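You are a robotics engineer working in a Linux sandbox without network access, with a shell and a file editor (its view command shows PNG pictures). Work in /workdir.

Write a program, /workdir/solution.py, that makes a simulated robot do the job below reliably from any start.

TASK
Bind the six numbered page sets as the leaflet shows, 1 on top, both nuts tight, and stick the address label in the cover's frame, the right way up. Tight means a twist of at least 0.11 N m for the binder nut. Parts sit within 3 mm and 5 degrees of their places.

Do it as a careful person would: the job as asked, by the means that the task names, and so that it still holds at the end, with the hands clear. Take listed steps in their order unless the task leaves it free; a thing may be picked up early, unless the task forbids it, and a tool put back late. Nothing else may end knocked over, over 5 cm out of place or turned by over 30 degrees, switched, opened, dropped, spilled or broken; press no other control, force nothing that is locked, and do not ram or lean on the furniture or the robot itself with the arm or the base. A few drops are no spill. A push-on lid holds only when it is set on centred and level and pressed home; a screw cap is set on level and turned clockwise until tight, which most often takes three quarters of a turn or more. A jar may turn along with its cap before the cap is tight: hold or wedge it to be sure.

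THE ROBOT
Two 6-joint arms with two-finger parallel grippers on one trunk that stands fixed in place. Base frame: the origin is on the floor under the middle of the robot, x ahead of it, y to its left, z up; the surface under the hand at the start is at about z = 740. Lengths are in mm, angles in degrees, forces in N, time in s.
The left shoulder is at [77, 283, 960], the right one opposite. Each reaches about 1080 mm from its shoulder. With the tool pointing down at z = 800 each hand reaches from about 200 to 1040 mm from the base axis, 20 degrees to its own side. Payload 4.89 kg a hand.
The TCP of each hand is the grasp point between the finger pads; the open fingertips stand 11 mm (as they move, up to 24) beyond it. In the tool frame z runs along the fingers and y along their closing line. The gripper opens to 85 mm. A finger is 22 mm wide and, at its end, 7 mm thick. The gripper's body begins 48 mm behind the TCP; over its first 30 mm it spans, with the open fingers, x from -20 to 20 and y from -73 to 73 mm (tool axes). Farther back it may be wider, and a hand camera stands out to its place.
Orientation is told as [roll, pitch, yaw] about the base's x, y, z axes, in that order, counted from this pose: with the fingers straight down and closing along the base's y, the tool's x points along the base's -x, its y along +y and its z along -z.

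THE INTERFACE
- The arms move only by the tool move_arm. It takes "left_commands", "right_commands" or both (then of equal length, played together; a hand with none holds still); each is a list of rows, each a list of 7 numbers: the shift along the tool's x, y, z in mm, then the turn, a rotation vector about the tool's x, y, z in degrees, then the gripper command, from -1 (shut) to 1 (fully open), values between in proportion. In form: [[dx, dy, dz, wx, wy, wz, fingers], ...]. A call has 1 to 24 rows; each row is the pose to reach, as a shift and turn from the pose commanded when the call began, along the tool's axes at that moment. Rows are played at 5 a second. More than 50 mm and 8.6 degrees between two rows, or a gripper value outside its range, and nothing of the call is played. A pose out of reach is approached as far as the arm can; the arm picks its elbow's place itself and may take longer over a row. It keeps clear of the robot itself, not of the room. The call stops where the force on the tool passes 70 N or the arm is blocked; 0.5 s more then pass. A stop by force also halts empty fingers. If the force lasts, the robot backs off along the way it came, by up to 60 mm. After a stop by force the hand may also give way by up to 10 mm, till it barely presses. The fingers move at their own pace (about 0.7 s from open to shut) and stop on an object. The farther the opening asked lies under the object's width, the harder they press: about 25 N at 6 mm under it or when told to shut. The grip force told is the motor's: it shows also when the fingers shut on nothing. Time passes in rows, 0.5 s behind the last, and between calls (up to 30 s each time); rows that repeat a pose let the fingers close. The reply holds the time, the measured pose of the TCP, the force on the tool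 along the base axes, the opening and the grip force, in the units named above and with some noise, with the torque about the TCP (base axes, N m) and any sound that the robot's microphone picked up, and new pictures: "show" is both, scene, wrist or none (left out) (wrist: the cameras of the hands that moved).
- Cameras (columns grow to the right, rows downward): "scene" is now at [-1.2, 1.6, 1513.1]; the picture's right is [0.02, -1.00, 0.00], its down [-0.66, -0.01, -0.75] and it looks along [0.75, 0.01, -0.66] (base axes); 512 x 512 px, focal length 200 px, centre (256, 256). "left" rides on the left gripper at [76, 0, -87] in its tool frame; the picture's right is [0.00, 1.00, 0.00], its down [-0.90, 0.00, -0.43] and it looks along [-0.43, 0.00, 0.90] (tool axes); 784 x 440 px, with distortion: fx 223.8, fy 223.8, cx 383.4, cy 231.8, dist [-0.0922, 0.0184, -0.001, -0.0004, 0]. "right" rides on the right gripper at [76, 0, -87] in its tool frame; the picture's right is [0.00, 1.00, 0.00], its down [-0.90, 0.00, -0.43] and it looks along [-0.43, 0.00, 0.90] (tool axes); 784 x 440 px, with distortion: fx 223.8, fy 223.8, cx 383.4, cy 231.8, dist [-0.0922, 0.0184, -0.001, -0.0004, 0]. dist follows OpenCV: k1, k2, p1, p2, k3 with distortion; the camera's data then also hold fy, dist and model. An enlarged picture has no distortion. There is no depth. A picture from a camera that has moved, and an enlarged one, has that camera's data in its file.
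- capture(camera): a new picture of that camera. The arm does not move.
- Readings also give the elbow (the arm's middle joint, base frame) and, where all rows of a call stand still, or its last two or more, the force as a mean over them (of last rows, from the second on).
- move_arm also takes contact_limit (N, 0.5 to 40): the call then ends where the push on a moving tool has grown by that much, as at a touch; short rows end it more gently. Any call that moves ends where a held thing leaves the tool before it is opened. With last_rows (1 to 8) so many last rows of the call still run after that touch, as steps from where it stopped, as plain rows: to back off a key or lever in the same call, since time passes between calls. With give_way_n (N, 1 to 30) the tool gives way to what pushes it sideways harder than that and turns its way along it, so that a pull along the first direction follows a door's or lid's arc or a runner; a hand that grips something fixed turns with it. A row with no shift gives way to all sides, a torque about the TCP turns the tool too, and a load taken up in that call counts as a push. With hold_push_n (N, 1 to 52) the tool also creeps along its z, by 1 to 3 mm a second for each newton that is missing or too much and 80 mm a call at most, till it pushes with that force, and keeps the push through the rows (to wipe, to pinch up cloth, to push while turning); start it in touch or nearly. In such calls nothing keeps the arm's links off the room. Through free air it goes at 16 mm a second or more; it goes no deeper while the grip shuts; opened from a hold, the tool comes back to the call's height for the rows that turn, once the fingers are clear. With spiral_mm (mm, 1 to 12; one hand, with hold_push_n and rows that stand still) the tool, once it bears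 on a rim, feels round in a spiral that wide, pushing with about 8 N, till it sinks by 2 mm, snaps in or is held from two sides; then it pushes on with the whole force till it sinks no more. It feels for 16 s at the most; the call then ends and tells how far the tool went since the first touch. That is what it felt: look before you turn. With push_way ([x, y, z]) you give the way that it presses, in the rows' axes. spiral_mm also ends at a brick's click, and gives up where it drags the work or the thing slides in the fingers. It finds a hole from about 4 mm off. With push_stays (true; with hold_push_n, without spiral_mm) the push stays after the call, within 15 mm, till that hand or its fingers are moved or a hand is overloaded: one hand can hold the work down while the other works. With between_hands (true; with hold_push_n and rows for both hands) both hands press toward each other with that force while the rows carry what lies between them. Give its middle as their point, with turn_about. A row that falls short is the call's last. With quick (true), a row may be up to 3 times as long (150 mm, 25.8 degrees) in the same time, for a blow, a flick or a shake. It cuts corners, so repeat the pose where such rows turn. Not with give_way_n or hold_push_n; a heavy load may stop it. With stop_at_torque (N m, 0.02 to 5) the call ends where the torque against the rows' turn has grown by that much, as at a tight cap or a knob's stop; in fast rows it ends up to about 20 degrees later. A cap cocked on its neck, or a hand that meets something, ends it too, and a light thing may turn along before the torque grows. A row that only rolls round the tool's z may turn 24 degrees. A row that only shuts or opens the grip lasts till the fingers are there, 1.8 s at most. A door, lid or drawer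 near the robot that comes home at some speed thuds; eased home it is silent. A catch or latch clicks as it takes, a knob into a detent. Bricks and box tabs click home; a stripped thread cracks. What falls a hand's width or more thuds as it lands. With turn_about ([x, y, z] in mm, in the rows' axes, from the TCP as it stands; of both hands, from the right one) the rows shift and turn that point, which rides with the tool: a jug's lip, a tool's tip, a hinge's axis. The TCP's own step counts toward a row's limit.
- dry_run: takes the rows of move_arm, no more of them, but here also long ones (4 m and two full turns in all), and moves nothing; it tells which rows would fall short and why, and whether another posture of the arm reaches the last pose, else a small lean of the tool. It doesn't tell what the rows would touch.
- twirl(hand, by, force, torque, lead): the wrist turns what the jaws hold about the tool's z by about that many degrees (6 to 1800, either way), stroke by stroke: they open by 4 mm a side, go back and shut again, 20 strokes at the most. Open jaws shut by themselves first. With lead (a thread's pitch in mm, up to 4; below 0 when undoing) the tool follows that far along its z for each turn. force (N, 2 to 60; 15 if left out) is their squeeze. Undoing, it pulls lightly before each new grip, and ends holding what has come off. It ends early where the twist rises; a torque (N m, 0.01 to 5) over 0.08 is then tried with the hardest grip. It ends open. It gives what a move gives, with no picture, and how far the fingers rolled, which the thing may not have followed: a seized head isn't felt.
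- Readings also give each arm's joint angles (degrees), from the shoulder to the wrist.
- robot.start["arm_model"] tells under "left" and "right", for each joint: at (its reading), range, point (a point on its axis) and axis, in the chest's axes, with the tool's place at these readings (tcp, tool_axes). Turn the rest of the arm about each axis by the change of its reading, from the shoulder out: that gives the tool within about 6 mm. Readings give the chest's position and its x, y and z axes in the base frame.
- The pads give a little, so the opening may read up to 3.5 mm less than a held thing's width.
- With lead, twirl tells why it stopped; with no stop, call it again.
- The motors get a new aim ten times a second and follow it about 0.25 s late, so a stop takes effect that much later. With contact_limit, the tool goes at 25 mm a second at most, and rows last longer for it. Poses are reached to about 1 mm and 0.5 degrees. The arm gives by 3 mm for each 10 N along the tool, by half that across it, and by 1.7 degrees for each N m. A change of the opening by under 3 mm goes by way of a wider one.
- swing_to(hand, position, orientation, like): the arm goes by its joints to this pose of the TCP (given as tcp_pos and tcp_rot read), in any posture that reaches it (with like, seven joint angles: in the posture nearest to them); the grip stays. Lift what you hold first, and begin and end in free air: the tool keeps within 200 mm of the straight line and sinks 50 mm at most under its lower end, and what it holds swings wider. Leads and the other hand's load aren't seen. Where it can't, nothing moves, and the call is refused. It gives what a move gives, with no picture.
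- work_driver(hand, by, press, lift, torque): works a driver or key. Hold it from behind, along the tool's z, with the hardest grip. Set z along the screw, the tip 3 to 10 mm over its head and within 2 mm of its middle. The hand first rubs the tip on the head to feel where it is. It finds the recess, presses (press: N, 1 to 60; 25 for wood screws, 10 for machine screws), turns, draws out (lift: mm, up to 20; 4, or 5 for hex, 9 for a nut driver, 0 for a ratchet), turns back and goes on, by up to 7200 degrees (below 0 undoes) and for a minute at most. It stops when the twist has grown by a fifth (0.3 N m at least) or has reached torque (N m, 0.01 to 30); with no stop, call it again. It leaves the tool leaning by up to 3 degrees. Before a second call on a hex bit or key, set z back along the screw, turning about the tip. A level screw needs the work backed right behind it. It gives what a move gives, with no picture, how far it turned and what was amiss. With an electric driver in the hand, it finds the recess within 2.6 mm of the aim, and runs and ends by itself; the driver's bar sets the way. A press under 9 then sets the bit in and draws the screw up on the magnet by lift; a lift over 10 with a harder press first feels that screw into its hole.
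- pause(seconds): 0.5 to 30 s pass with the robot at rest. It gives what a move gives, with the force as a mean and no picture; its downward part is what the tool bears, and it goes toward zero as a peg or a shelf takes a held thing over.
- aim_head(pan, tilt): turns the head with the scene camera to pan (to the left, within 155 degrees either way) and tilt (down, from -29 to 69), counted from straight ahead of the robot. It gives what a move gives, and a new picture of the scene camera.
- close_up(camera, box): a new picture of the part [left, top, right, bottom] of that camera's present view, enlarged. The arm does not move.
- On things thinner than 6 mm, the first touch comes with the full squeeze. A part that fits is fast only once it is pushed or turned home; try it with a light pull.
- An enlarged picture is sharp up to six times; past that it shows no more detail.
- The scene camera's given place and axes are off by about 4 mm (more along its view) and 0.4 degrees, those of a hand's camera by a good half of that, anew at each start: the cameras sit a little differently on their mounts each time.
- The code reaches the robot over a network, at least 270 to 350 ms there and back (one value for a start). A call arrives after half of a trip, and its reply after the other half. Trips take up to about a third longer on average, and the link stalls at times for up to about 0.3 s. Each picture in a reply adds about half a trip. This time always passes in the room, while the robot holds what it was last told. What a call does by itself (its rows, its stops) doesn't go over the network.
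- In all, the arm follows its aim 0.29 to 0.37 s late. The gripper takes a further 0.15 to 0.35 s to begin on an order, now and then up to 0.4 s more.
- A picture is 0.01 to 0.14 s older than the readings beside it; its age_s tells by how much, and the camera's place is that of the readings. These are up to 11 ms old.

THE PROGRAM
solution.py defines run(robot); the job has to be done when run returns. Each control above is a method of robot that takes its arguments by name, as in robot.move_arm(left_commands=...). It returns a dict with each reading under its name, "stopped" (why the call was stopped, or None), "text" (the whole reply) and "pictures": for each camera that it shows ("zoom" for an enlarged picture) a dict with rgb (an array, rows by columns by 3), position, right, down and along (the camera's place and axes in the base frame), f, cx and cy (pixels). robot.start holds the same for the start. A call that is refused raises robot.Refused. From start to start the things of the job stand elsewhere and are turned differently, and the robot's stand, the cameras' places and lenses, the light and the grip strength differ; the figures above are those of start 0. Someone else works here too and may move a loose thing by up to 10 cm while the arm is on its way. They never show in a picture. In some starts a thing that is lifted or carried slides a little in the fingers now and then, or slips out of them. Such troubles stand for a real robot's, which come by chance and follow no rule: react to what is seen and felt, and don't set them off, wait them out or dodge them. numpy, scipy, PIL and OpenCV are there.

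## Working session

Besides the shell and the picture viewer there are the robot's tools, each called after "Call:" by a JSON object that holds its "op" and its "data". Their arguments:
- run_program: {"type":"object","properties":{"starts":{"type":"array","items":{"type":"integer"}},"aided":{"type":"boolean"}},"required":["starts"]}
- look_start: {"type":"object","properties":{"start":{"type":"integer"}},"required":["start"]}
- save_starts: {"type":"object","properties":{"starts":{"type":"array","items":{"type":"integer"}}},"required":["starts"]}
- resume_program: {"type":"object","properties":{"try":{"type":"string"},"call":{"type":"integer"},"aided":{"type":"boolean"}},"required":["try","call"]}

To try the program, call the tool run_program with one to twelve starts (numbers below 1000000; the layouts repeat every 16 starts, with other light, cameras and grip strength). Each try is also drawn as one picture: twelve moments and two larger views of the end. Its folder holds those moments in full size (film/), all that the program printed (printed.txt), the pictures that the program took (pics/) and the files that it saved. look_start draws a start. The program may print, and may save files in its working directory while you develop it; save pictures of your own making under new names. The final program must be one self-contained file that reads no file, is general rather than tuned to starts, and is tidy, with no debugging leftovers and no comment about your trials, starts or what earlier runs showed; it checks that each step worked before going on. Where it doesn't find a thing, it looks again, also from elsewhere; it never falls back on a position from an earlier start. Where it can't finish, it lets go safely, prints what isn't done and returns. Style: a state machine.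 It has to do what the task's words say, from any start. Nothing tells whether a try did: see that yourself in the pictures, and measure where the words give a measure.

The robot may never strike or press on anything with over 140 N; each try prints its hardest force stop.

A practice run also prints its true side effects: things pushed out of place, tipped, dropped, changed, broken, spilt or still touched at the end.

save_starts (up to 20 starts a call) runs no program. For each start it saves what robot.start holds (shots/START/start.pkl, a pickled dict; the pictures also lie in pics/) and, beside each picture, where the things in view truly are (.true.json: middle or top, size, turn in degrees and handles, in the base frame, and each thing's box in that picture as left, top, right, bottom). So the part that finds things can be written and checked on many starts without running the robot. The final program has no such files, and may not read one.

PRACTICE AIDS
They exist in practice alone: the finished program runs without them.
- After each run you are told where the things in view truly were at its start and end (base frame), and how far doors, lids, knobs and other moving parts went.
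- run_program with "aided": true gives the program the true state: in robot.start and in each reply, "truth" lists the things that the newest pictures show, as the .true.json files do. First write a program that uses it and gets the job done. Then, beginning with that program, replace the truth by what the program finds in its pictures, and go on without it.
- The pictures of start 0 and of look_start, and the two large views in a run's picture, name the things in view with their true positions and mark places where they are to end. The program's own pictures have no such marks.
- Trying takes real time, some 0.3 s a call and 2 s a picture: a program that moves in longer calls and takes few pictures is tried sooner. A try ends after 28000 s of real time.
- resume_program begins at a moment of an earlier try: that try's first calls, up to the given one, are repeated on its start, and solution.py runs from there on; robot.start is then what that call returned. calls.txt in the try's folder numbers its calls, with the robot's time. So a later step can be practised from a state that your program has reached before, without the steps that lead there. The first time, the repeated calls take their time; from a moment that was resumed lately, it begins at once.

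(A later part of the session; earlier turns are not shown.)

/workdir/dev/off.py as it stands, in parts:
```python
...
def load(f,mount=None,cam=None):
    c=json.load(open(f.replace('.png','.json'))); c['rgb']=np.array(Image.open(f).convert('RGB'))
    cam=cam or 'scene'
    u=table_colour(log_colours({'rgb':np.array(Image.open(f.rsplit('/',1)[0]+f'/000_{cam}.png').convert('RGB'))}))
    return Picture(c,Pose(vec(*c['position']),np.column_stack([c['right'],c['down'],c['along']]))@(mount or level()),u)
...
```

```bash
cd /workdir; cat src/b_vision.py; cat dev/mock.py; cat dev/exp_flip.py; cat dev/ed.py
```

```text
# ---------------------------------------------------------------- pictures

class Picture:
    """An undistorted picture as white-balanced log colours, with its camera's pose."""

    def __init__(self, data, camera, usual):
        self.camera = camera
        self.focal, self.centre = data["f"], vec(data["cx"], data["cy"])
        colours = log_colours(data)
        cast = (usual[2] - usual[0]) / 2
        self.colours = colours - np.float32([-cast, 0, cast]) - table_colour(colours, usual).mean()

    def flat(self, plane, a, b):
        """The colours at the points a, b of a plane, and whether the picture shows them."""
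        points = plane.p + a[..., None] * plane.R[:, 0] + b[..., None] * plane.R[:, 1]
        local = (points - self.camera.p) @ self.camera.R
        pixels = self.centre - 0.5 + self.focal * local[..., :2] / local[..., 2:].clip(1)
        shown = ((pixels >= 0) & (pixels < self.colours.shape[1::-1])).all(axis=-1)
        colours = cv2.remap(self.colours, pixels.clip(-9, 9999).astype(np.float32), None,
                            cv2.INTER_LINEAR, borderMode=cv2.BORDER_REPLICATE)
        return colours, shown

    def ray(self, point, origin, normal):
        """Where the line of sight through a point meets another plane."""
        way = point - self.camera.p
        return self.camera.p + way * ((origin - self.camera.p) @ normal) / (way @ normal)


def log_colours(data):
    return np.log(data["rgb"].astype(np.float32) + 10)


def table_like(colours):
    green = colours[..., 1] - (colours[..., 0] + colours[..., 2]) / 2
    return ((green - 0.06) / 0.1).clip(0, 1)


def table_colour(colours, usual=np.float32([4.2, 4.4, 4.2])):
    """The colour of the dark green table in a picture, or the usual one if too little of it shows."""
    table = colours[(table_like(colours) > 0.9) & (colours[..., 1] < usual[1] + 0.35)]
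    return np.median(table, axis=0) if len(table) > 500 else usual


def untinted(colours):
    return ((0.35 - np.abs(colours[..., 2] - colours[..., 0])) / 0.2).clip(0, 1)


def pale_on_table(colours, res):
    table = table_like(colours)
    return (1 - table) * untinted(colours) * (colours[..., 0] / 0.35).clip(0, 1) - table


def grey_on_table(colours, res):
    table = table_like(colours)
    return (1 - table) * untinted(colours) - table


def bright(colours, res):
    return (colours[..., 0] / 0.5 - 0.3).clip(0, 1)


def blue_on_orange(colours, res):
    return (colours[..., 2] - colours[..., 0]).clip(-0.5, 0.4)


def redness(colours, res):
    return colours[..., 0]


def spots(colours, res):
    """How much each point differs from the surface around it."""
    coded = (colours * 70 + 128).clip(0, 255).astype(np.uint8)
    around = (cv2.medianBlur(coded, int(7.5 / res) * 2 + 1) - np.float32(127.5)) / 70
    return np.linalg.norm(cv2.GaussianBlur(colours, (0, 0), 1) - around, axis=-1).clip(0, 0.4) / 0.4


def edges(colours, res):
    """The direction of the edges, as the cosine and sine of twice its angle; shadows count less."""
    tints = cv2.GaussianBlur(colours - 0.85 * colours.mean(axis=-1, keepdims=True), (0, 0), 1.3)
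    along_b, along_a = np.gradient(tints, res, axis=(0, 1))
    doubled = ((along_a + 1j * along_b) ** 2).sum(axis=-1)
    strength = cv2.GaussianBlur((along_a ** 2 + along_b ** 2).sum(axis=-1), (0, 0), 0.7 / res)
    return np.dstack([doubled.real, doubled.imag]) / (strength[..., None] + 0.001)


def likeness(colours, colour):
    red = colours[..., 0] - colours[..., 1] - colour[0]
    blue = colours[..., 2] - colours[..., 1] - colour[1]
    bright = colours.mean(axis=-1) - colour[2]
    return np.exp(-(red ** 2 + blue ** 2) / 0.03 - bright ** 2 / 0.5)


def rim(distance, width):
    """Weights that compare a band inside an outline with a band outside it."""
    return -distance * np.exp(-distance ** 2 / (2 * width ** 2))


def rectangle(a, b, half_a, half_b):
    return np.maximum(np.abs(a) - half_a, np.abs(b) - half_b)


def island(distance, shore):
    """Weights that compare all of a thing with the ground around it, leaving out its sides."""
    return (distance < 0) - 1.0 * ((distance > shore) & (distance < shore + 10))


def leaflet_foot(a, b):
    return rim(rectangle(a - 100, b, 100, 210), 12) * (a < 60)


def round_edge(offset, radius, width):
    """Weights for the edges that run round a centre, from each point's offset as a complex number."""
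    doubled = np.exp(2j * np.angle(offset) - (abs(offset) - radius) ** 2 / (2 * width ** 2))
    return np.dstack([doubled.real, doubled.imag])


def frame_line(a, b):
    off = rectangle(a, b, 39.4, 56.4) / 1.2
    return (1 - off ** 2) * np.exp(-off ** 2 / 2)


# What to look for: a feature of the colours, weights over the thing's outline,
# half the size of that pattern, and the size of a cell.
Shape = namedtuple("Shape", "feature weights half res")
BINDER = Shape(blue_on_orange, lambda a, b: rim(rectangle(a, b, 76, 107), 5), (90, 120), 3.0)
LEAFLET = Shape(pale_on_table, leaflet_foot, (60, 240), 6.0)
BAR = Shape(pale_on_table, lambda a, b: island(rectangle(a, b, 73, 8), 8), (92, 27), 2.0)
NUT = Shape(grey_on_table, lambda a, b: island(np.hypot(a, b) - 11, 7), (29, 29), 2.0)
BAR_ON_COVER = Shape(redness, lambda a, b: rim(rectangle(a, b, 75, 9), 1.5), (80, 14), 0.7)
LABEL = Shape(bright, lambda a, b: island(rectangle(a, b, 33, 49), 3), (47, 63), 3.0)
LABEL_EDGES = Shape(redness, lambda a, b: rim(rectangle(a, b, 34, 50), 1.0), (37, 53), 0.4)
FRAME = Shape(redness, frame_line, (44, 61), 0.4)
HOLE_PAIR = Shape(spots, lambda a, b: rim(np.hypot(a, np.abs(b) - POST_ASIDE) - 3.4, 1.0), (7, 47), 0.5)
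HOLE = Shape(spots, lambda a, b: rim(np.hypot(a, b) - 3.4, 0.35), (8, 8), 0.15)
NUT_HOLE = Shape(spots, lambda a, b: rim(np.hypot(a, b) - 3.0, 0.4), (8, 8), 0.15)
NUT_COLLAR = Shape(edges, lambda a, b: round_edge(a + 1j * b, 6.0, 0.2), (9, 9), 0.2)

Hit = namedtuple("Hit", "score pose")


def lying(sheet):
    """The shape of a sheet that lies flat, and so in brighter light than in the rack."""
    return Shape(lambda colours, res: likeness(colours, np.add(sheet.colour, (0, 0, 0.3))),
                 lambda a, b: rim(rectangle(a, b, SHEET_DEPTH / 2, 105.5), 2.5), (82, 113), 1.0)


def printed(picture, label):
    """The shape of the print on the label's far left part, as a picture shows it."""
    def weights(a, b):
        ink = picture.flat(label, a, b)[0][..., 0]
        part = rectangle(a - 14, b - 20, 19, 29) < 0
        return (ink - ink[part].mean()) * part

    return Shape(redness, weights, (36, 52), 0.4)


def grid(half, res):
    return np.meshgrid(*[np.arange(-n, n + 1) * res for n in np.ceil(np.array(half) / res)])


def summit(scores):
    """The highest cell of a map, to a fraction of a cell, counted from the map's middle."""
    row, column = np.unravel_index(scores.argmax(), scores.shape)
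    place = []
    for line, k in ((scores[row], column), (scores[:, column], row)):
        bend = line[k - 1] - 2 * line[k] + line[k + 1] if 0 < k < len(line) - 1 else 0
        place.append(k - (len(line) - 1) / 2 + ((line[k - 1] - line[k + 1]) / (2 * bend) if bend else 0))
    return vec(*place), (row, column)


def find(picture, shape, plane, reach, angles=(0,), count=1):
    """The best places for a shape that lies in a plane, within reach of the plane's origin."""
    half = np.max([np.abs(turn(Z, angle)[:2, :2]) @ shape.half for angle in angles], axis=0)
    colours, shown = picture.flat(plane, *grid(half + reach, shape.res))
    feature = shape.feature(colours, shape.res).astype(np.float32)
    feature[~shown] = np.median(feature)
    a, b = grid(half, shape.res)
    maps = []
    for angle in np.radians(angles):
        cos, sin = math.cos(angle), math.sin(angle)
        weights = shape.weights(a * cos + b * sin, b * cos - a * sin)
        weights /= np.where(weights > 0, weights.clip(0).sum(), (-weights).clip(0).sum())
        maps.append(cv2.matchTemplate(feature, weights.astype(np.float32), cv2.TM_CCORR))
    best, which = np.max(maps, axis=0), np.argmax(maps, axis=0)
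    hits = []
    for _ in range(count):
        place, cell = summit(best)
        hits.append(Hit(float(best[cell]), plane @ level(*place * shape.res, 0, angles[which[cell]])))
        cv2.circle(best, (int(cell[1]), int(cell[0])), int(min(shape.half) / shape.res), -1.0, -1)
    return hits


def span(limit, step):
    return np.arange(-limit, limit + step / 2, step)


def pair_pose(first, second, normal):
    """The pose midway between two holes or posts, with y from the first to the second."""
    along = (second - first) / norm(second - first)
    return Pose((first + second) / 2, np.column_stack([np.cross(along, normal), along, normal]))


def find_holes(picture, plane, reach, turned, sags=(0,)):
    """The pose of a part's two holes, which may sag below a plane, or None. Their spacing tells their distance."""
    hits = [find(picture, HOLE_PAIR, plane @ level(z=-sag), reach, span(turned, 1))[0] for sag in sags]
    rough = max(hits, key=lambda hit: hit.score).pose
    holes = [find(picture, HOLE, rough @ level(0, side * POST_ASIDE), 3.5)[0] for side in (-1, 1)]
    scale = 2 * POST_ASIDE / norm(holes[1].pose.p - holes[0].pose.p)
    if min(hole.score for hole in holes) > 0.25 and abs(scale - 1) < 0.07:
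        eye = picture.camera.p
        return pair_pose(*[eye + scale * (hole.pose.p - eye) for hole in holes], plane.R[:, 2])
    return None


def tip_outline(picture, tip, width):
    """Weights for the edges of a post's upper end, as the camera sees it."""
    foot = complex(*tip.inverse().at(*picture.ray(tip.p - 6 * Z, tip.p, Z))[:2])

    def weights(a, b):
        share = ((a + 1j * b) / foot).real.clip(0, 1)
        return round_edge(a + 1j * b - share * foot, 2.5, width) * (share < 1)[..., None]

    return weights


def find_post_tips(picture, posts, reach):
    """The tips of the right and the left post, or None."""
    right, left = (tip_outline(picture, posts @ level(0, side * POST_ASIDE), 0.5) for side in (-1, 1))
    pair = Shape(edges, lambda a, b: right(a, b + POST_ASIDE) + left(a, b - POST_ASIDE), (8, 48), 0.3)
    rough = find(picture, pair, posts, reach, span(reach / 8, 0.5))[0].pose
    guesses = [rough @ level(0, side * POST_ASIDE) for side in (-1, 1)]
    play = reach / 2 - 1
    tips = [find(picture, Shape(edges, tip_outline(picture, guess, 0.15), (7, 7), 0.15), guess, play)[0]
            for guess in guesses]
    NOTE("tips", tips[0].score, tips[1].score)
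    if min(tip.score for tip in tips) > 1.4 and abs(norm(tips[1].pose.p - tips[0].pose.p) - 2 * POST_ASIDE) < 9:
        return [tip.pose.p for tip in tips]
    return None


def find_rack(picture, around, reach):
    """The pose of the rack's first slot and the slot of each sheet, read from the tabs; or None."""
    res = 2.0
    a, b = grid(reach, res)

    def evidence(sheet, slot):
        tab = sheet.tab_aside is not None
        height = FIRST_SLOT_TOP + slot * SLOT_RISE + (TAB_HEIGHT / 2 if tab else -6)
        plane = around.at_height(height) @ level(slot * SLOT_PITCH, sheet.tab_aside if tab else 0)
        colours, shown = picture.flat(plane, a, b)
        match = np.float32(likeness(colours, sheet.colour) * shown)
        return cv2.GaussianBlur(match, (0, 0), 4, sigmaY=5, borderType=cv2.BORDER_CONSTANT)

    maps = np.array([[evidence(sheet, slot) for slot in range(len(SHEETS))] for sheet in SHEETS])
    _, (row, column) = summit(np.log(maps.max(axis=1) + 0.02).sum(axis=0))
    scores = maps[:, :, row, column]
    slots = [int(slot) for slot in scores[:-1].argmax(axis=1)]
    slots += [slot for slot in range(len(SHEETS)) if slot not in slots]
    if len(slots) != len(SHEETS) or scores[range(len(SHEETS)), slots].min() < 0.12:
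        return None
    near = np.hypot(a - a[row, column], b - b[row, column]) < 12
    model = np.array([(slot * SLOT_PITCH, sheet.tab_aside) for sheet, slot in zip(SHEETS[:-1], slots)])
    seen = model + [summit(maps[k, slot] * near)[0] * res for k, slot in enumerate(slots[:-1])]
    fit = least_squares(lambda v: (model @ turn(Z, v[2])[:2, :2].T + v[:2] - seen).ravel(),
                        [a[row, column], b[row, column], 0], loss="soft_l1").x
    return around @ level(fit[0], fit[1], 0, fit[2]), slots


def fit_mount(sightings, posts):
    """A hand camera's offset on its mount and the posts' pose from views of their tips, or None if these disagree."""
    def unpack(v):
        return Pose(v[:3], turn(v[3:6], 1)), posts @ level(v[6], v[7], 0, v[8])

    def misfit(v):
        mount, true_posts = unpack(v)
        errors = []
        for camera, tips in sightings:
            true_camera = camera @ mount
            for side, tip in zip((-1, 1), tips):
                way = true_camera.R @ camera.R.T @ (tip - camera.p)
                seen = true_camera.p + way * (POST_RIM - true_camera.p[2]) / way[2]
                errors += list((seen - true_posts.at(0, side * POST_ASIDE, 0))[:2] / 0.15)
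        return np.r_[errors, v[:3] / (2, 2, 4), v[3:6] / 0.25]

    fit = least_squares(misfit, np.zeros(9))
    return unpack(fit.x) if np.abs(fit.fun[:-6]).max() < 7 else None


import sys,time,pickle,inspect as insp
exec(''.join(open('/workdir/src/'+f).read() for f in('a_base.py','b_vision.py','c_rig.py','d_job.py')))
from truth import *
np.set_printoptions(precision=0,suppress=True,linewidth=200)
def NOTE(*a): pass
def state():
    return [f.function for f in insp.stack(0) if f.function in STATES_][0]
STATES_='survey calibrate pick_sheet thread_sheet check_sheet find_feeder pick_bar set_bar pick_nut set_nut turn_nut peel_label lay_label press_label inspect recover finish'.split()
class Mock:
    class Refused(Exception): pass
    def __init__(s,n):
        s.start=pickle.load(open('/workdir/shots/%d/start.pkl'%n,'rb')); s.r={k:v for k,v in s.start.items() if k!='pictures'}; s.r['stopped']=None
        s.drag=np.zeros(3); s.t=0; s.strokes=0; s.worst={}; s.n=n; s.calls=0; s.looks=0; s.z=0
    def flag(s,kind,v):
        k=(state(),kind); s.worst[k]=min(s.worst.get(k,1e9),round(v))
    def move_arm(s,left_commands=None,right_commands=None,**o):
        h=LEFT if left_commands else RIGHT; rows=left_commands or right_commands; rig=s.job.rig; st=state()
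        assert 1<=len(rows)<=24
        p0=rig.pose(h); prev=p0; k=3 if o.get('quick') else 1
        O=rig.pose(other(h)); so=hand_spheres(rig.opening[other(h)]); co=O.p+so[:,:3]@O.R.T
        for r in rows:
            p=p0@Pose(vec(*r[:3]),turn(vec(*r[3:6]),1)); d=prev.inverse()@p; tv=turn_vector(d.R)
            if norm(d.p)>50*k or (norm(tv)>8.6*k): s.flag('ROWLIMIT',-norm(tv))
            sp,j7,_=posture(h,p)
            if sp<3: s.flag('reach',sp)
            if abs(j7)>173: s.flag('spin',175-abs(j7))
            op=(r[6]+1)*42.5
            for name,b in rig.obstacles.items():
                if st in('pick_sheet',) and name=='rack' or st in('thread_sheet','pick_sheet','set_bar','set_nut','turn_nut','lay_label','press_label') and name in('stack','posts') or st=='peel_label' and name=='label': sph=hand_spheres(op); sph=sph[sph[:,3]>10]
                else: sph=hand_spheres(op)
                g=b.gap(p.p+sph[:,:3]@p.R.T,sph[:,3])
                if g<6: s.flag(name,g)
            w=p.at(0,0,-242); ww=w-SHOULDER[h]; sw=math.atan2(ww[1],ww[0])-math.asin(WRIST_ASIDE[h]/max(norm(ww[:2]),200)); ac=vec(-math.sin(sw),math.cos(sw),0); lk=np.cross(ac,p.R[:,2]); lk/=norm(lk)
            if (w+100*lk)[2]-40-740<30: s.flag('wrist1',(w+100*lk)[2]-780)
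            sph=hand_spheres(op); c=p.p+sph[:,:3]@p.R.T
            g=(np.linalg.norm(c[:,None]-co[None],axis=2)-sph[:,3][:,None]-so[:,3][None]).min()
            if g<25: s.flag('HANDS',g)
            prev=p
        s.t+=len(rows)*0.2+1; s.calls+=1
        s.r[h+'_tcp_pos']=list(p.p); s.r[h+'_tcp_rot']=list(Rotation.from_matrix(p.R@FINGERS_DOWN).as_euler('xyz',degrees=True))
        w={'pick_sheet':2.3,'thread_sheet':2.3,'pick_bar':17.7,'set_bar':17.7,'pick_nut':23,'set_nut':23,'turn_nut':23}.get(st,0.3)
        s.r[h+'_width']=max(op,w) if op<1 else op; s.r['stopped']=None
        if 'contact_limit' in o and (st in('set_nut','set_bar','lay_label') and p0.p[2]-p.p[2]>9 or st.startswith('pick') and o['contact_limit']==3): s.r['stopped']='touch'
        if s.r['stopped'] and 'gauge_nut' in [f.function for f in insp.stack(0)]: s.r[h+'_tcp_pos'][2]+=4
        if 'hold_push_n' in o and st.startswith('pick'): s.drag+=p.p-p0.p
        s.r['text']=''
        s.r[h+'_contact_force']=[0,0,0]; s.r[h+'_ft_torque']=[0,0,0]
        if 'stop_at_torque' in o:
            s.strokes+=1
            if s.strokes%10==0:
                s.r['stopped']='torque'; s.z=1; s.r[h+'_tcp_pos']=list(p0.p); s.r[h+'_tcp_rot']=list(Rotation.from_matrix(p0.R@FINGERS_DOWN).as_euler('xyz',degrees=True))
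        if op>1: s.z=0
        if s.z or st=='turn_nut' and op<1 and s.job.turned[s.job.side()]>2100: s.r[h+'_ft_torque']=[0,0,0.3]
        return dict(s.r)
    def pause(s,seconds): return dict(s.r)
    def aim_head(s,**k): return dict(s.r,pictures={'scene':s.start['pictures']['scene']})
    def close_up(s,camera,box):
        s.looks+=1; s.t+=0.6
        return {'pictures':{'zoom':dict(s.start['pictures'][camera],rgb=np.zeros((20,20,3),np.uint8))}}
def run1(n):
    global find,find_holes,find_post_tips,find_rack,fit_mount
    lab,nuts,bar,B,lf=L[n]; m=Mock(n); j=m.job=Job(m)
    def find(pic,shape,plane,reach,angles=(0,),count=1):
        z=plane.p[2]
        if shape is BINDER: return [Hit(1,level(*B,z))]
        if shape is LEAFLET: return [Hit(1,level(lf[0],lf[1],740,lf[2]+90)@level(-96))]
        if shape is BAR and count>1: return [Hit(2,level(bar[0],bar[1],z,bar[2]).moved(m.drag))]
        if shape is NUT and count>1: return [Hit(2,level(*nuts[len(j.turned)],z))]
        if shape is LABEL and count>1: return [Hit(2,level(lab[0],lab[1],z,lab[2]+90))]
        return [Hit(2,plane)]
    find_holes=lambda pic,plane,*a:plane
    find_post_tips=lambda pic,posts,*a:[posts.at(0,-40,0),posts.at(0,40,0)]
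    find_rack=lambda *a:(level(B[0]-120,B[1]+290,800),[3,1,4,0,5,2,6])
    fit_mount=lambda s,p:(level(),p)
    t=time.time(); j.run()
    print(n,m.drag,'t',round(m.t),'calls',m.calls,'looks',m.looks,'cpu',round(time.time()-t),m.worst)
if __name__=='__main__':
    for n in map(int,sys.argv[1:]) if sys.argv[1:] else range(16): run1(n)

def pick_sheet(self):
    rig = self.rig; K = BINDER_NUT
    if hasattr(self, 'did'): return None
    self.did = True
    next(self.labels()); part = self.locate(K); where = [part.p]
    cands = self.candidates
    def near(shape, height, angles, least):
        for g in cands(shape, height, angles, least):
            if norm((g.p - where[0])[:2]) < 45: where[0] = g.p; yield g
    self.candidates = near
    wipe = rig.wipe
    def wiping(hand, ways, force):
        where[0] = where[0] + ways[-1].p - rig.aim[hand].p; NOTE('EXPECT', where[0]); wipe(hand, ways, force)
    rig.wipe = wiping
    for _ in range(3):
        way = self.plan_rolls(K, part)
        if way: break
        self.drag(K, part, self.plan_rolls); part = self.locate(K); NOTE('DRAGGED', part.p)
    self.turn_over(part, *way)
    part = self.locate(K); NOTE('FLIPPED', part.p, part.R[2, 2])
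    if part.R[2, 2] > 0: return None
    self.drag(K, part @ OVERTURNED, self.plan_rolls)
    g = self.find_grasp(K); NOTE('RESULT', g.pick.p)
    return None
Job.pick_sheet = pick_sheet
def sub(p,pairs):
    p='/workdir/src/'+p
    s=open(p).read()
    for a,b in pairs:
        if isinstance(a,tuple):
            assert s.count(a[0])==1,(p,a,s.count(a[0]))
            i=s.index(a[0]); j=s.index(a[1],i) if a[1] else len(s); s=s[:i]+b+s[j:]
        else:
            assert s.count(a)==1,(p,a,s.count(a)); s=s.replace(a,b)
    open(p,'w').write(s)
```

```bash
cd /workdir; ls runs | tail -8; d=$(ls -d runs/044*114*); grep -v '^      T \(page\|back\|front\|leaf\|binder\|rack\)' $d/log.txt | tail -60 | cut -c1-220
```

```text
043_start60
043_start65
044_start112
044_start114
044_start118
044_start121
044_start125
044_start127
34 61.9 close_up scene
35 61.9 close_up scene
36 61.9 close_up scene
   # candidate 0.892 [ 857.26 -333.26  816.  ] -3.0
37 61.9 close_up scene
38 61.9 close_up scene
39 61.9 close_up scene
40 61.9 close_up scene
   # candidate 1.997 [ 796.13 -149.91  749.1 ] 0.0
41 71.1 r 17 [746.1, -168.4, 855.6] [14.4, 23.2, -126.7] F [-1.3, 0.0, -0.5] T [0.02, 0.01, -0.01] w 85.0 0.0 
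42 72.4 pause 
43 72.4 close_up right [745.9, -168.4, 854.8] [14.4, 23.2, -126.7]
   # hole 0.902 0.53
   # nut 1.976 [ 791.61 -147.91  751.  ] [ 791.74 -147.82  753.  ] 0.0
   # drag right [ 793.58 -147.14  777.44] [[  0.   0.   0.]
 [  0.   0.   0.]
 [-70.   0.   0.]]
44 82.4 r 24 [776.4, -154.0, 914.9] [-11.2, -9.6, 69.8] F [-0.1, 0.6, 0.3] T [0.01, -0.03, 0.0] w 0.0 19.6 
45 84.4 r 5 [782.7, -151.5, 927.1] [-11.9, 0.0, 110.4] F [-0.4, -0.2, 0.1] T [0.01, -0.02, -0.01] w 0.0 19.6 
46 86.5 r 5 [794.1, -147.4, 784.9] [-11.8, -0.1, 110.3] F [0.3, 0.0, -0.2] T [-0.03, -0.01, -0.05] w 0.0 19.8 
47 88.4 r 5 [793.5, -147.5, 777.1] [-11.8, -0.1, 110.3] F [0.3, -0.1, 0.9] T [-0.02, -0.02, -0.01] w 0.0 19.3 stopped in row 5 (right hand): the force on the tool changed by as much as was asked; the commanded pose now l
   # EXPECT [ 721.74 -147.82  740.  ]
48 92.9 r 17 [722.9, -146.8, 766.3] [-11.8, -0.1, 110.3] F [-0.1, 0.0, -0.3] T [-0.02, -0.02, 0.06] w 0.0 19.2 
49 94.1 r 1 [723.2, -147.0, 805.8] [-11.8, -0.1, 110.3] F [-0.9, -0.1, 0.1] T [-0.01, -0.01, -0.01] w 0.0 19.4 
50 98.0 r 14 [558.4, -420.7, 1219.8] [0.1, -0.2, 0.0] F [0.0, 0.6, 0.2] T [0.01, 0.02, 0.02] w 0.0 19.5 
51 98.0 close_up scene
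52 98.0 close_up scene
53 98.0 close_up scene
54 98.0 close_up scene
   # candidate 1.996 [ 937.27 -112.08  749.1 ] 0.0
   # candidate 1.99 [ 770.24 -150.31  749.1 ] 0.0
   # candidate 1.61 [677.   -55.71 749.1 ] 0.0
   # candidate 1.608 [695.01  69.05 749.1 ] 0.0
55 105.8 l 22 [932.1, 74.8, 1023.2] [12.5, 20.5, -171.4] F [0.2, 0.3, -0.2] T [0.05, 0.0, 0.01] w 85.3 0.1 
56 107.1 pause 
57 107.1 close_up left [932.0, 74.9, 1023.4] [12.7, 20.6, -171.3]
   # candidate 1.988 [ 932.84 -112.56  749.1 ] 0.0
   # candidate 1.298 [ 766.66 -147.83  749.1 ] 0.0
58 113.3 l 22 [559.6, 419.3, 1220.9] [0.2, -0.1, -0.1] F [-1.2, 0.2, 0.7] T [-0.05, 0.0, 0.01] w 85.3 0.0 
59 117.6 r 16 [717.1, -167.1, 854.8] [14.5, 23.1, -125.6] F [0.0, 0.2, -0.4] T [-0.03, -0.01, -0.01] w 85.2 0.1 
60 118.9 pause 
61 118.9 close_up right [717.0, -167.3, 854.9] [14.5, 23.1, -125.6]
   # hole 0.818 0.75
   # nut 1.898 [ 765.17 -148.01  751.  ] [ 764.32 -148.17  753.  ] 0.0
   # DRAGGED [ 764.32 -148.17  740.  ]
62 125.5 r 24 [754.4, -155.9, 836.2] [15.6, -0.1, 65.9] F [0.2, -0.2, 0.0] T [-0.02, -0.01, 0.03] w 38.6 0.1 
63 129.2 r 13 [775.2, -150.0, 825.8] [0.2, -35.8, 171.0] F [-0.6, -0.7, -0.9] T [0.01, 0.01, 0.01] w 38.6 0.1 
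64 130.7 r 2 [775.5, -149.9, 779.5] [0.3, -36.0, 171.0] F [-0.3, -0.2, 0.2] T [0.03, 0.0, -0.01] w 38.6 0.1 
65 132.7 r 5 [775.2, -150.1, 765.5] [-0.3, -36.0, 171.4] F [-0.5, 0.6, -0.3] T [0.02, -0.01, 0.05] w 38.6 0.1 
66 134.7 r 2 [775.3, -150.1, 765.9] [-0.3, -36.0, 171.4] F [-0.6, -0.4, 0.3] T [-0.02, 0.02, -0.01] w 22.4 25.7 
67 138.3 r 13 [749.3, -145.7, 791.3] [-0.2, 54.0, 170.8] F [-0.5, 0.0, 0.1] T [0.03, -0.04, -0.01] w 22.4 26.1 
68 141.6 r 14 [749.6, -145.8, 763.0] [0.0, 54.0, 171.1] F [0.6, -0.4, 0.3] T [0.02, -0.06, 0.02] w 22.4 25.9 stopped in row 12 (right hand): the force on the tool changed by as much as was asked; the commanded pose now 
69 143.3 r 2 [749.5, -145.8, 763.0] [0.0, 54.0, 171.1] F [-0.3, -0.3, 0.2] T [0.0, 0.03, -0.02] w 38.3 0.0 
70 147.2 r 14 [775.5, -149.6, 825.6] [0.2, -35.9, 170.9] F [-0.1, 0.6, 0.7] T [0.01, -0.02, 0.0] w 38.3 0.1 
71 148.4 r 1 [781.5, -150.4, 783.5] [0.2, -35.9, 170.9] F [0.4, 0.3, -0.2] T [0.02, 0.02, -0.02] w 38.3 0.0 
72 150.5 r 5 [781.7, -150.5, 769.9] [0.2, -35.9, 170.9] F [-1.0, 0.3, 0.1] T [0.0, -0.01, 0.0] w 38.3 0.0 
73 152.6 r 2 [781.7, -150.5, 770.0] [-0.4, -35.9, 171.3] F [0.3, -0.4, -1.1] T [0.06, -0.02, -0.01] w 0.1 20.7 
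== recover after call 73
74 154.4 pause 
75 157.1 r 8 [770.6, -168.4, 876.7] [-0.4, -35.9, 171.3] F [0.3, -0.4, -0.1] T [0.02, 0.02, 0.06] w 0.1 20.8 
```

```bash
cd /workdir; for s in 114 112 121; do d=runs/044_start$s; echo == $s; grep -n 'T .*nut\|FLIP\|RESULT\|SETB\|DRAGGED' $d/log.txt | cut -c1-200| tail -14; done; sed -n '/^62 /,$p' runs/044_start114/log.txt | tail -12 | cut -c1-200; ls runs/044_start114 runs/044_start114/film; cat runs/044_start114/printed.txt | tail
```

```text
== 114
12:      T binder nut (933.0, -111.0, 746.0) -97.0 0 [740.0, 753.0]
13:      T binder nut (792.0, -148.0, 746.0) 69.0 0 [740.0, 753.0]
80:      T binder nut (768.0, -148.0, 749.0) 77.0 38 [734.0, 763.0]
102:   # DRAGGED [ 764.32 -148.17  740.  ]
108:      T binder nut (768.0, -149.0, 749.0) 61.0 36 [735.0, 763.0]
110:      T binder nut (766.0, -149.0, 784.0) 93.0 126 [767.0, 801.0]
112:      T binder nut (767.0, -149.0, 756.0) 93.0 126 [739.0, 772.0]
114:      T binder nut (757.0, -147.0, 746.0) 104.0 180 [740.0, 753.0]
== 112
90:      T binder nut (707.0, -231.0, 747.0) 8.0 180 [740.0, 753.0]
106:   # FLIPPED [ 706.4  -230.14  740.  ] -1.0
114:      T binder nut (707.0, -231.0, 746.0) 9.0 180 [740.0, 753.0]
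117:      T binder nut (772.0, -227.0, 747.0) 6.0 179 [740.0, 753.0]
119:      T binder nut (772.0, -227.0, 746.0) 6.0 180 [740.0, 753.0]
136:      T binder nut (772.0, -228.0, 747.0) 6.0 179 [740.0, 753.0]
138:      T binder nut (775.0, -229.0, 780.0) 60.0 90 [763.0, 797.0]
140:      T binder nut (775.0, -230.0, 752.0) 60.0 90 [736.0, 769.0]
142:      T binder nut (774.0, -232.0, 751.0) 59.0 90 [735.0, 767.0]
147:      T binder nut (775.0, -229.0, 751.0) 62.0 90 [735.0, 767.0]
149:      T binder nut (780.0, -231.0, 781.0) 127.0 1 [774.0, 788.0]
151:      T binder nut (781.0, -232.0, 749.0) 127.0 1 [742.0, 755.0]
153:      T binder nut (781.0, -233.0, 746.0) 127.0 0 [740.0, 753.0]
166:   # RESULT [ 781.06 -232.45  765.3 ]
== 121
13:      T binder nut (752.0, -390.0, 746.0) -8.0 0 [740.0, 753.0]
78:      T binder nut (817.0, -231.0, 746.0) -80.0 0 [740.0, 753.0]
81:      T binder nut (785.0, -218.0, 746.0) -80.0 0 [740.0, 753.0]
96:   # DRAGGED [ 785.   -217.96  740.  ]
102:      T binder nut (785.0, -218.0, 747.0) -81.0 0 [740.0, 753.0]
104:      T binder nut (789.0, -219.0, 780.0) -104.0 90 [764.0, 796.0]
106:      T binder nut (790.0, -219.0, 752.0) -104.0 90 [736.0, 767.0]
108:      T binder nut (790.0, -219.0, 751.0) -104.0 90 [735.0, 767.0]
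113:      T binder nut (790.0, -219.0, 751.0) -105.0 90 [736.0, 767.0]
115:      T binder nut (794.0, -220.0, 784.0) -127.0 180 [777.0, 790.0]
117:      T binder nut (794.0, -220.0, 750.0) -127.0 180 [743.0, 756.0]
119:      T binder nut (794.0, -220.0, 746.0) -127.0 180 [740.0, 753.0]
134:   # FLIPPED [ 793.94 -219.67  740.  ] -1.0
145:      T binder nut (741.0, -199.0, 747.0) -126.0 180 [740.0, 753.0]
      T binder nut (766.0, -149.0, 784.0) 93.0 126 [767.0, 801.0]
68 141.6 r 14 [749.6, -145.8, 763.0] [0.0, 54.0, 171.1] F [0.6, -0.4, 0.3] T [0.02, -0.06, 0.02] w 22.4 25.9 stopped in row 12 (right hand): the force on the tool changed by as much as was asked; the 
      T binder nut (767.0, -149.0, 756.0) 93.0 126 [739.0, 772.0]
69 143.3 r 2 [749.5, -145.8, 763.0] [0.0, 54.0, 171.1] F [-0.3, -0.3, 0.2] T [0.0, 0.03, -0.02] w 38.3 0.0 
      T binder nut (757.0, -147.0, 746.0) 104.0 180 [740.0, 753.0]
70 147.2 r 14 [775.5, -149.6, 825.6] [0.2, -35.9, 170.9] F [-0.1, 0.6, 0.7] T [0.01, -0.02, 0.0] w 38.3 0.1 
71 148.4 r 1 [781.5, -150.4, 783.5] [0.2, -35.9, 170.9] F [0.4, 0.3, -0.2] T [0.02, 0.02, -0.02] w 38.3 0.0 
72 150.5 r 5 [781.7, -150.5, 769.9] [0.2, -35.9, 170.9] F [-1.0, 0.3, 0.1] T [0.0, -0.01, 0.0] w 38.3 0.0 
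73 152.6 r 2 [781.7, -150.5, 770.0] [-0.4, -35.9, 171.3] F [0.3, -0.4, -1.1] T [0.06, -0.02, -0.01] w 0.1 20.7 
== recover after call 73
74 154.4 pause 
75 157.1 r 8 [770.6, -168.4, 876.7] [-0.4, -35.9, 171.3] F [0.3, -0.4, -0.1] T [0.02, 0.02, 0.06] w 0.1 20.8 
runs/044_start114:
calls.txt
film
film.png
log.txt
pics
printed.txt
solution.py
states.txt

runs/044_start114/film:
00_0s.png
01_7s.png
02_22s.png
03_35s.png
04_51s.png
05_63s.png
06_83s.png
07_94s.png
08_106s.png
09_126s.png
10_142s.png
11_157s.png
pick_sheet: the nut is not between the fingers
Not done: page set 6, page set 5, page set 4, page set 3, page set 2, page set 1, front cover, clamp bar, nut, nut, label
```

```bash
cd /workdir; python3 - <<'E'
import glob,re
tot=0
for d in sorted(glob.glob('runs/0[0-3]*')):
    try: L=open(d+'/log.txt').read().split('\n')
    except: continue
    if not any(l.startswith('== pick_nut') for l in L): continue
    tot+=sum(l.startswith('== set_nut') for l in L)
    st=None
    for i,l in enumerate(L):
        if l.startswith('== '): st=l.split()[1]
        if l.startswith('!! SETBACK') and ('nut' in l.split()[2] or 'bar' in l.split()[2]):
            print(d,i,l[:160])
            prev=[x for x in L[:i] if re.match(r'\d+ [\d.]+ [lr] ',x)][-1]
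            print('      ',prev[:60])
            for x in [x for x in L[i-3:i+25] if 'T binder nut' in x or 'T clamp' in x][:4]: print('   ',x)
print(tot)
E
```

```text
runs/030_start9 498 !! SETBACK set_nut the nut does not go on the post
       231 525.8 r 7 [871.1, 39.4, 862.0] [0.2, -10.1, 29.1] F [0.7
          T binder nut (874.0, 41.0, 843.0) -65.0 1 [836.0, 849.0]
runs/034_start0 364 !! SETBACK pick_nut the nut has been moved
       174 369.8 r 3 [714.9, -233.9, 819.8] [0.2, 0.0, 16.1] F [0.4
          T binder nut (632.0, -249.0, 746.0) 122.0 0 [740.0, 753.0]
          T binder nut (956.0, -253.0, 747.0) -116.0 1 [740.0, 753.0]
          T binder nut (938.0, -257.0, 895.0) -116.0 1 [889.0, 902.0]
          T binder nut (857.0, -47.0, 944.0) -101.0 1 [938.0, 951.0]
runs/034_start0 852 !! SETBACK turn_nut move_arm was refused: row 1 steps farther than a row can; nothing moved
       334 799.3 l 4 [869.8, 38.7, 854.2] [-0.3, -0.4, -55.8] F [-1
          T binder nut (869.0, -39.0, 834.0) -172.0 0 [828.0, 841.0]
          T binder nut (868.0, 41.0, 835.0) 101.0 0 [828.0, 841.0]
          T binder nut (871.0, -39.0, 834.0) -172.0 0 [828.0, 841.0]
          T binder nut (871.0, 41.0, 835.0) 101.0 0 [828.0, 841.0]
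runs/034_start3 709 !! SETBACK pick_nut the nut has been moved
       284 595.7 r 3 [708.7, -182.3, 821.9] [-0.2, -9.6, 20.1] F [-
          T binder nut (698.0, -238.0, 746.0) 168.0 0 [740.0, 753.0]
runs/035_start3 671 !! SETBACK pick_nut the nut is not between the fingers
       293 618.0 r 2 [720.4, -178.6, 767.7] [0.0, -9.9, 20.3] F [-0
          T binder nut (729.0, -81.0, 746.0) 173.0 0 [740.0, 753.0]
runs/035_start3 701 !! SETBACK pick_nut the nut is not to be found
       318 668.2 r 20 [723.0, -516.5, 1025.2] [12.4, 20.7, -158.9] 
runs/035_start3 730 !! SETBACK pick_nut the nut is not to be found
       344 720.9 r 20 [721.5, -517.2, 1025.8] [12.4, 20.6, -158.9] 
runs/035_start3 759 !! SETBACK pick_nut the nut is not to be found
       370 772.5 r 20 [721.1, -517.5, 1025.2] [12.6, 20.6, -159.0] 
runs/035_start5 412 !! SETBACK set_nut stopped in row 1 (right hand): the held thing left the tool; the commanded pose is now the measured one
       202 402.4 r 6 [680.2, -119.2, 919.4] [0.0, -32.1, 26.2] F [-
          T binder nut (685.0, -118.0, 746.0) -59.0 0 [740.0, 753.0]
          T binder nut (653.0, -237.0, 747.0) 131.0 1 [740.0, 753.0]
          T binder nut (654.0, -236.0, 895.0) 131.0 1 [889.0, 902.0]
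          T binder nut (854.0, -45.0, 946.0) 139.0 1 [940.0, 953.0]
runs/037_start12 418 !! SETBACK pick_nut stopped in row 7 (right hand): the held thing left the tool; the commanded pose is now the measured one
       218 439.0 r 7 [808.9, -223.0, 914.1] [0.1, -17.9, -0.6] F [0
          T binder nut (832.0, -223.0, 747.0) 29.0 1 [740.0, 753.0]
          T binder nut (814.0, -222.0, 746.0) 16.0 0 [740.0, 753.0]
runs/037_start16 422 !! SETBACK pick_nut the nut is not between the fingers
       216 425.0 r 2 [713.3, -234.8, 765.1] [0.0, 0.1, 15.9] F [-0.
          T binder nut (690.0, -145.0, 746.0) 128.0 0 [740.0, 753.0]
runs/037_start18 700 !! SETBACK set_nut the nut does not meet the cover
       354 708.7 r 7 [823.3, 88.3, 847.5] [0.0, -18.1, 32.2] F [0.0
          T binder nut (827.0, 90.0, 838.0) -125.0 1 [831.0, 844.0]
          T binder nut (826.0, 90.0, 826.0) -125.0 0 [819.0, 832.0]
          T binder nut (826.0, 90.0, 931.0) -125.0 1 [924.0, 938.0]
          T binder nut (826.0, 90.0, 835.0) -125.0 0 [829.0, 842.0]
runs/037_start40 352 !! SETBACK pick_bar the clamp bar is not between the fingers
       178 348.1 r 2 [681.3, -247.9, 767.6] [0.1, 15.0, 128.3] F [0
          T clamp bar (703.0, -200.0, 744.0) -55.0 0 [740.0, 749.0]
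runs/039_start50 420 !! SETBACK set_nut stopped in row 1 (right hand): the held thing left the tool; the commanded pose is now the measured one
       218 414.0 r 5 [779.0, -152.3, 917.5] [-0.2, -10.0, 20.8] F [
          T binder nut (782.0, -152.0, 746.0) 105.0 0 [740.0, 753.0]
runs/039_start55 4464 !! SETBACK turn_nut the nut turns without getting tight
       2358 3513.7 l 2 [860.3, 8.3, 853.6] [-0.2, -0.1, -144.0] F [
          T binder nut (862.0, 9.0, 834.0) 173.0 0 [828.0, 841.0]
          T binder nut (860.0, 9.0, 834.0) 173.0 0 [828.0, 841.0]
runs/039_start55 4763 !! SETBACK turn_nut the nut turns without getting tight
       2543 3774.4 l 2 [860.5, 8.2, 853.2] [0.2, 0.0, -147.0] F [0.
          T binder nut (861.0, 9.0, 834.0) 170.0 0 [828.0, 841.0]
          T binder nut (863.0, 89.0, 834.0) 33.0 0 [828.0, 841.0]
runs/039_start55 7213 !! SETBACK turn_nut the nut turns without getting tight
       3992 5783.8 l 2 [857.8, 9.2, 853.8] [-0.1, 0.0, -147.2] F [0
          T binder nut (860.0, 89.0, 834.0) 16.0 0 [828.0, 841.0]
          T binder nut (858.0, 9.0, 834.0) 170.0 0 [828.0, 841.0]
          T binder nut (861.0, 89.0, 835.0) 16.0 1 [829.0, 842.0]
          T binder nut (861.0, 89.0, 836.0) 16.0 1 [829.0, 843.0]
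runs/039_start55 7666 !! SETBACK turn_nut the nut turns without getting tight
       4302 6213.5 l 2 [857.4, 8.1, 854.6] [0.2, -0.2, -146.5] F [0
          T binder nut (861.0, 89.0, 834.0) 18.0 0 [828.0, 841.0]
runs/039_start62 392 !! SETBACK set_bar the clamp bar does not go over the post
       184 336.4 r 1 [921.6, -101.1, 871.2] [-0.1, 15.2, -90.3] F [
          T clamp bar (921.0, -100.0, 849.0) 90.0 0 [844.0, 854.0]
          T clamp bar (922.0, -102.0, 876.0) 90.0 0 [871.0, 881.0]
          T clamp bar (861.0, -100.0, 906.0) 89.0 0 [901.0, 911.0]
          T clamp bar (861.0, -100.0, 850.0) 90.0 0 [845.0, 855.0]
66
```

```bash
cd /workdir; cat dev/t47.py; cat dev/truth.py; grep -n "def plan_drag" -A16 runs/039_start50/solution.py; grep -n "def find_grasp\|def pick_part" -A14 runs/039_start50/solution.py | head -40; python3 -c "
import json
for t in json.load(open('shots/0/pics/000_scene.true.json')) if isinstance(json.load(open('shots/0/pics/000_scene.true.json')),list) else json.load(open('shots/0/pics/000_scene.true.json'))['things']: print(str(t)[:200])"
```

```text
from off import *
import mock
Job=mock.Job
from collections import Counter
class Stop(Exception): pass
rng=np.random.default_rng(0); C=Counter()
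for n in range(16):
    lab,nuts,bar,B,lf=L[n]; m=mock.Mock(n); j=m.job=Job(m); rig=j.rig; ML=mock.level
    j.sheets_on=7; j.bar_on=True; j.set_posts(ML(B[0]+62,B[1],POST_RIM)); j.set_rack(ML(B[0]-120,B[1]+290,800),[0]); j.set_feeder(ML(lab[0],lab[1],816,lab[2]+90))
    rig.obstacles['leaflet']=mock.Box(ML(lf[0],lf[1],740,lf[2]+90)@ML(-96)@mock.Pose(vec(60,0,128),turn(Y,20)),vec(15,215,145))
    out=[]; import time; K=mock.BINDER_NUT
    for p in nuts:
        t=time.time(); ok=j.plan_rolls(K,ML(*p,740))
        if not ok:
            try:
                h,press,sh=j.plan_drag(K,ML(*p,740),j.plan_rolls); ok=('drag',h,sh[-1][:2].round(),bool(j.plan_rolls(K,ML(*p,740).moved(sh[-1]))))
            except mock.Setback: ok='nodrag'
        out.append((p,ok,round(time.time()-t)))
    print(n,out,flush=True)
import glob
# layout: label, nuts, bar, binder, leaflet
L={0:((882,-410,-88),[(714,-234),(956,-254)],(695,-38,-96),(810,0),(1083,18,-91)),
1:((835,-320,-69),[(740,-15),(751,-170)],(1001,58,109),(860,100),(1165,26,-88)),
2:((855,-332,-94),[(792,-148),(933,-111)],(688,8,-98),(810,50),(1117,-16,-80)),
3:((869,-389,-84),[(721,-178),(788,-243)],(921,-261,-22),(810,0),(1085,50,-90)),
4:((872,-302,-59),[(678,-109),(679,-270)],(772,-367,-105),(810,0),(1156,87,-79)),
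5:((889,-350,-112),[(653,-236),(714,-103)],(840,-222,-5),(810,0),(1137,75,-71)),
6:((810,-345,-94),[(826,-108),(849,-242)],(864,-174,7),(810,50),(1105,98,-106)),
7:((771,-290,-98),[(726,-78),(778,-123)],(705,33,58),(810,50),(1032,-91,-96)),
8:((851,-256,-104),[(722,-109),(889,-136)],(683,-249,-51),(810,50),(1099,-66,-87)),
9:((874,-375,-105),[(752,-391),(816,-231)],(712,-232,72),(810,0),(1115,-70,-109)),
10:((743,-595,-75),[(765,-377),(843,-450)],(931,-78,104),(810,-200),(1147,-293,-85)),
11:((751,-423,-68),[(722,-148),(788,-271)],(940,-258,-20),(860,-50),(1203,7,-101)),
12:((876,-253,-89),[(715,-287),(832,-223)],(752,-115,1),(810,50),(1054,141,-90)),
13:((786,-387,-98),[(846,-174),(850,-261)],(656,-106,-123),(810,0),(1092,68,-85)),
14:((724,-498,-78),[(702,-345),(807,-263)],(945,-340,67),(860,-100),(1165,-19,-70)),
15:((847,-417,-75),[(771,-440),(771,-378)],(707,-574,-107),(810,-100),(1118,-41,-109))}
SURV={int(d.split('start')[1])%16:sorted(glob.glob(d+'/pics/*zoom.png')) for d in glob.glob('/workdir/runs/024_*')+glob.glob('/workdir/runs/025_*')}
1145:    def plan_drag(self, kind, part):
1146-        """The hand, its pose on the part, and shifts that bring the part within reach or at least nearer."""
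1147-        paths = list(self.drag_paths(kind, part))
1148-        enough = [path for path in paths[:30] if self.plan_pick(kind, part.moved(path[-1]))]
1149-        for least in (8, 1):
1150-            presses = list(self.presses(kind, part, least))
1151-            for path, (hand, press) in itertools.product(enough + paths, presses):
1152-                if all(self.can_reach(hand, press.moved(shift)) for shift in path):
1153-                    rows = [press.moved(shift) for shift in polyline([*path, path[-1] + 40 * Z])]
1154-                    if self.rig.room(rows, 0) > least:
1155-                        return hand, press, path[1:]
1156-        raise Setback(f"the {kind.name} is out of reach")
1157-
1158-    def drag(self, kind, part):
1159-        """Slide a part that cannot be pinched where it lies, with the fingertips on top of it."""
1160-        rig = self.rig
1161-        hand, press, shifts = self.plan_drag(kind, part)
1173:    def pick_part(self, kind):
1174-        rig = self.rig
1175-        if not next(self.labels(), None):
1176-            raise Setback("the label feeder is not in sight")
1177-        for _ in range(4):
1178-            part = self.locate(kind)
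1179-            grasp = self.plan_pick(kind, part)
1180-            if grasp:
1181-                break
1182-            self.drag(kind, part)
1183-        else:
1184-            raise Setback(f"the {kind.name} is still out of reach")
1185-        hand, ways = grasp.hand, approach(grasp.hand, grasp.pick)
1186-        rig.park(other(hand))
1187-        rig.opening[hand] = kind.opening
{'name': 'red page set', 'centre': [755.0, 290.0, 839.0], 'size': [210.0, 166.0, 2.0], 'yaw': -90.0, 'tilt': 92, 'foot_top_z': [756.0, 922.0], 'box': [178, 242, 224, 268]}
{'name': 'orange page set', 'centre': [857.0, 290.0, 851.0], 'size': [210.0, 166.0, 2.0], 'yaw': -90.0, 'tilt': 92, 'foot_top_z': [768.0, 934.0], 'box': [184, 228, 226, 254]}
{'name': 'yellow page set', 'centre': [687.0, 290.0, 831.0], 'size': [210.0, 166.0, 2.0], 'yaw': -90.0, 'tilt': 92, 'foot_top_z': [748.0, 914.0], 'box': [174, 253, 222, 278]}
{'name': 'green page set', 'centre': [823.0, 290.0, 847.0], 'size': [210.0, 166.0, 2.0], 'yaw': -90.0, 'tilt': 92, 'foot_top_z': [764.0, 930.0], 'box': [182, 233, 226, 258]}
{'name': 'blue page set', 'centre': [721.0, 290.0, 835.0], 'size': [210.0, 166.0, 2.0], 'yaw': -90.0, 'tilt': 92, 'foot_top_z': [752.0, 918.0], 'box': [176, 247, 223, 273]}
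{'name': 'purple page set', 'centre': [789.0, 290.0, 843.0], 'size': [210.0, 166.0, 2.0], 'yaw': -90.0, 'tilt': 92, 'foot_top_z': [760.0, 926.0], 'box': [180, 237, 225, 263]}
{'name': 'front cover', 'centre': [891.0, 290.0, 846.0], 'size': [214.0, 148.0, 2.0], 'yaw': -90.0, 'tilt': 92, 'foot_top_z': [772.0, 920.0], 'box': [185, 227, 227, 249]}
{'name': 'address label', 'centre': [882.0, -410.0, 815.0], 'size': [100.0, 68.0, 0.0], 'yaw': -88.0, 'tilt': 0, 'foot_top_z': [815.0, 816.0], 'box': [322, 241, 343, 249]}
{'name': 'clamp bar', 'centre': [695.0, -38.0, 744.0], 'size': [150.0, 18.0, 9.0], 'yaw': -96.0, 'tilt': 0, 'foot_top_z': [740.0, 749.0], 'box': [251, 274, 281, 281]}
{'name': 'binder nut', 'centre': [956.0, -254.0, 746.0], 'size': [24.0, 24.0, 13.0], 'yaw': -116.0, 'tilt': 0, 'foot_top_z': [740.0, 753.0]}
{'name': 'binder nut', 'centre': [714.0, -234.0, 746.0], 'size': [24.0, 24.0, 13.0], 'yaw': 123.0, 'tilt': 0, 'foot_top_z': [740.0, 753.0]}
{'name': 'post binder', 'centre': [810.0, 0.0, 818.0], 'size': [214.0, 152.0, 36.0], 'yaw': -90.0, 'tilt': 0, 'foot_top_z': [800.0, 836.0], 'box': [238, 242, 280, 265]}
```

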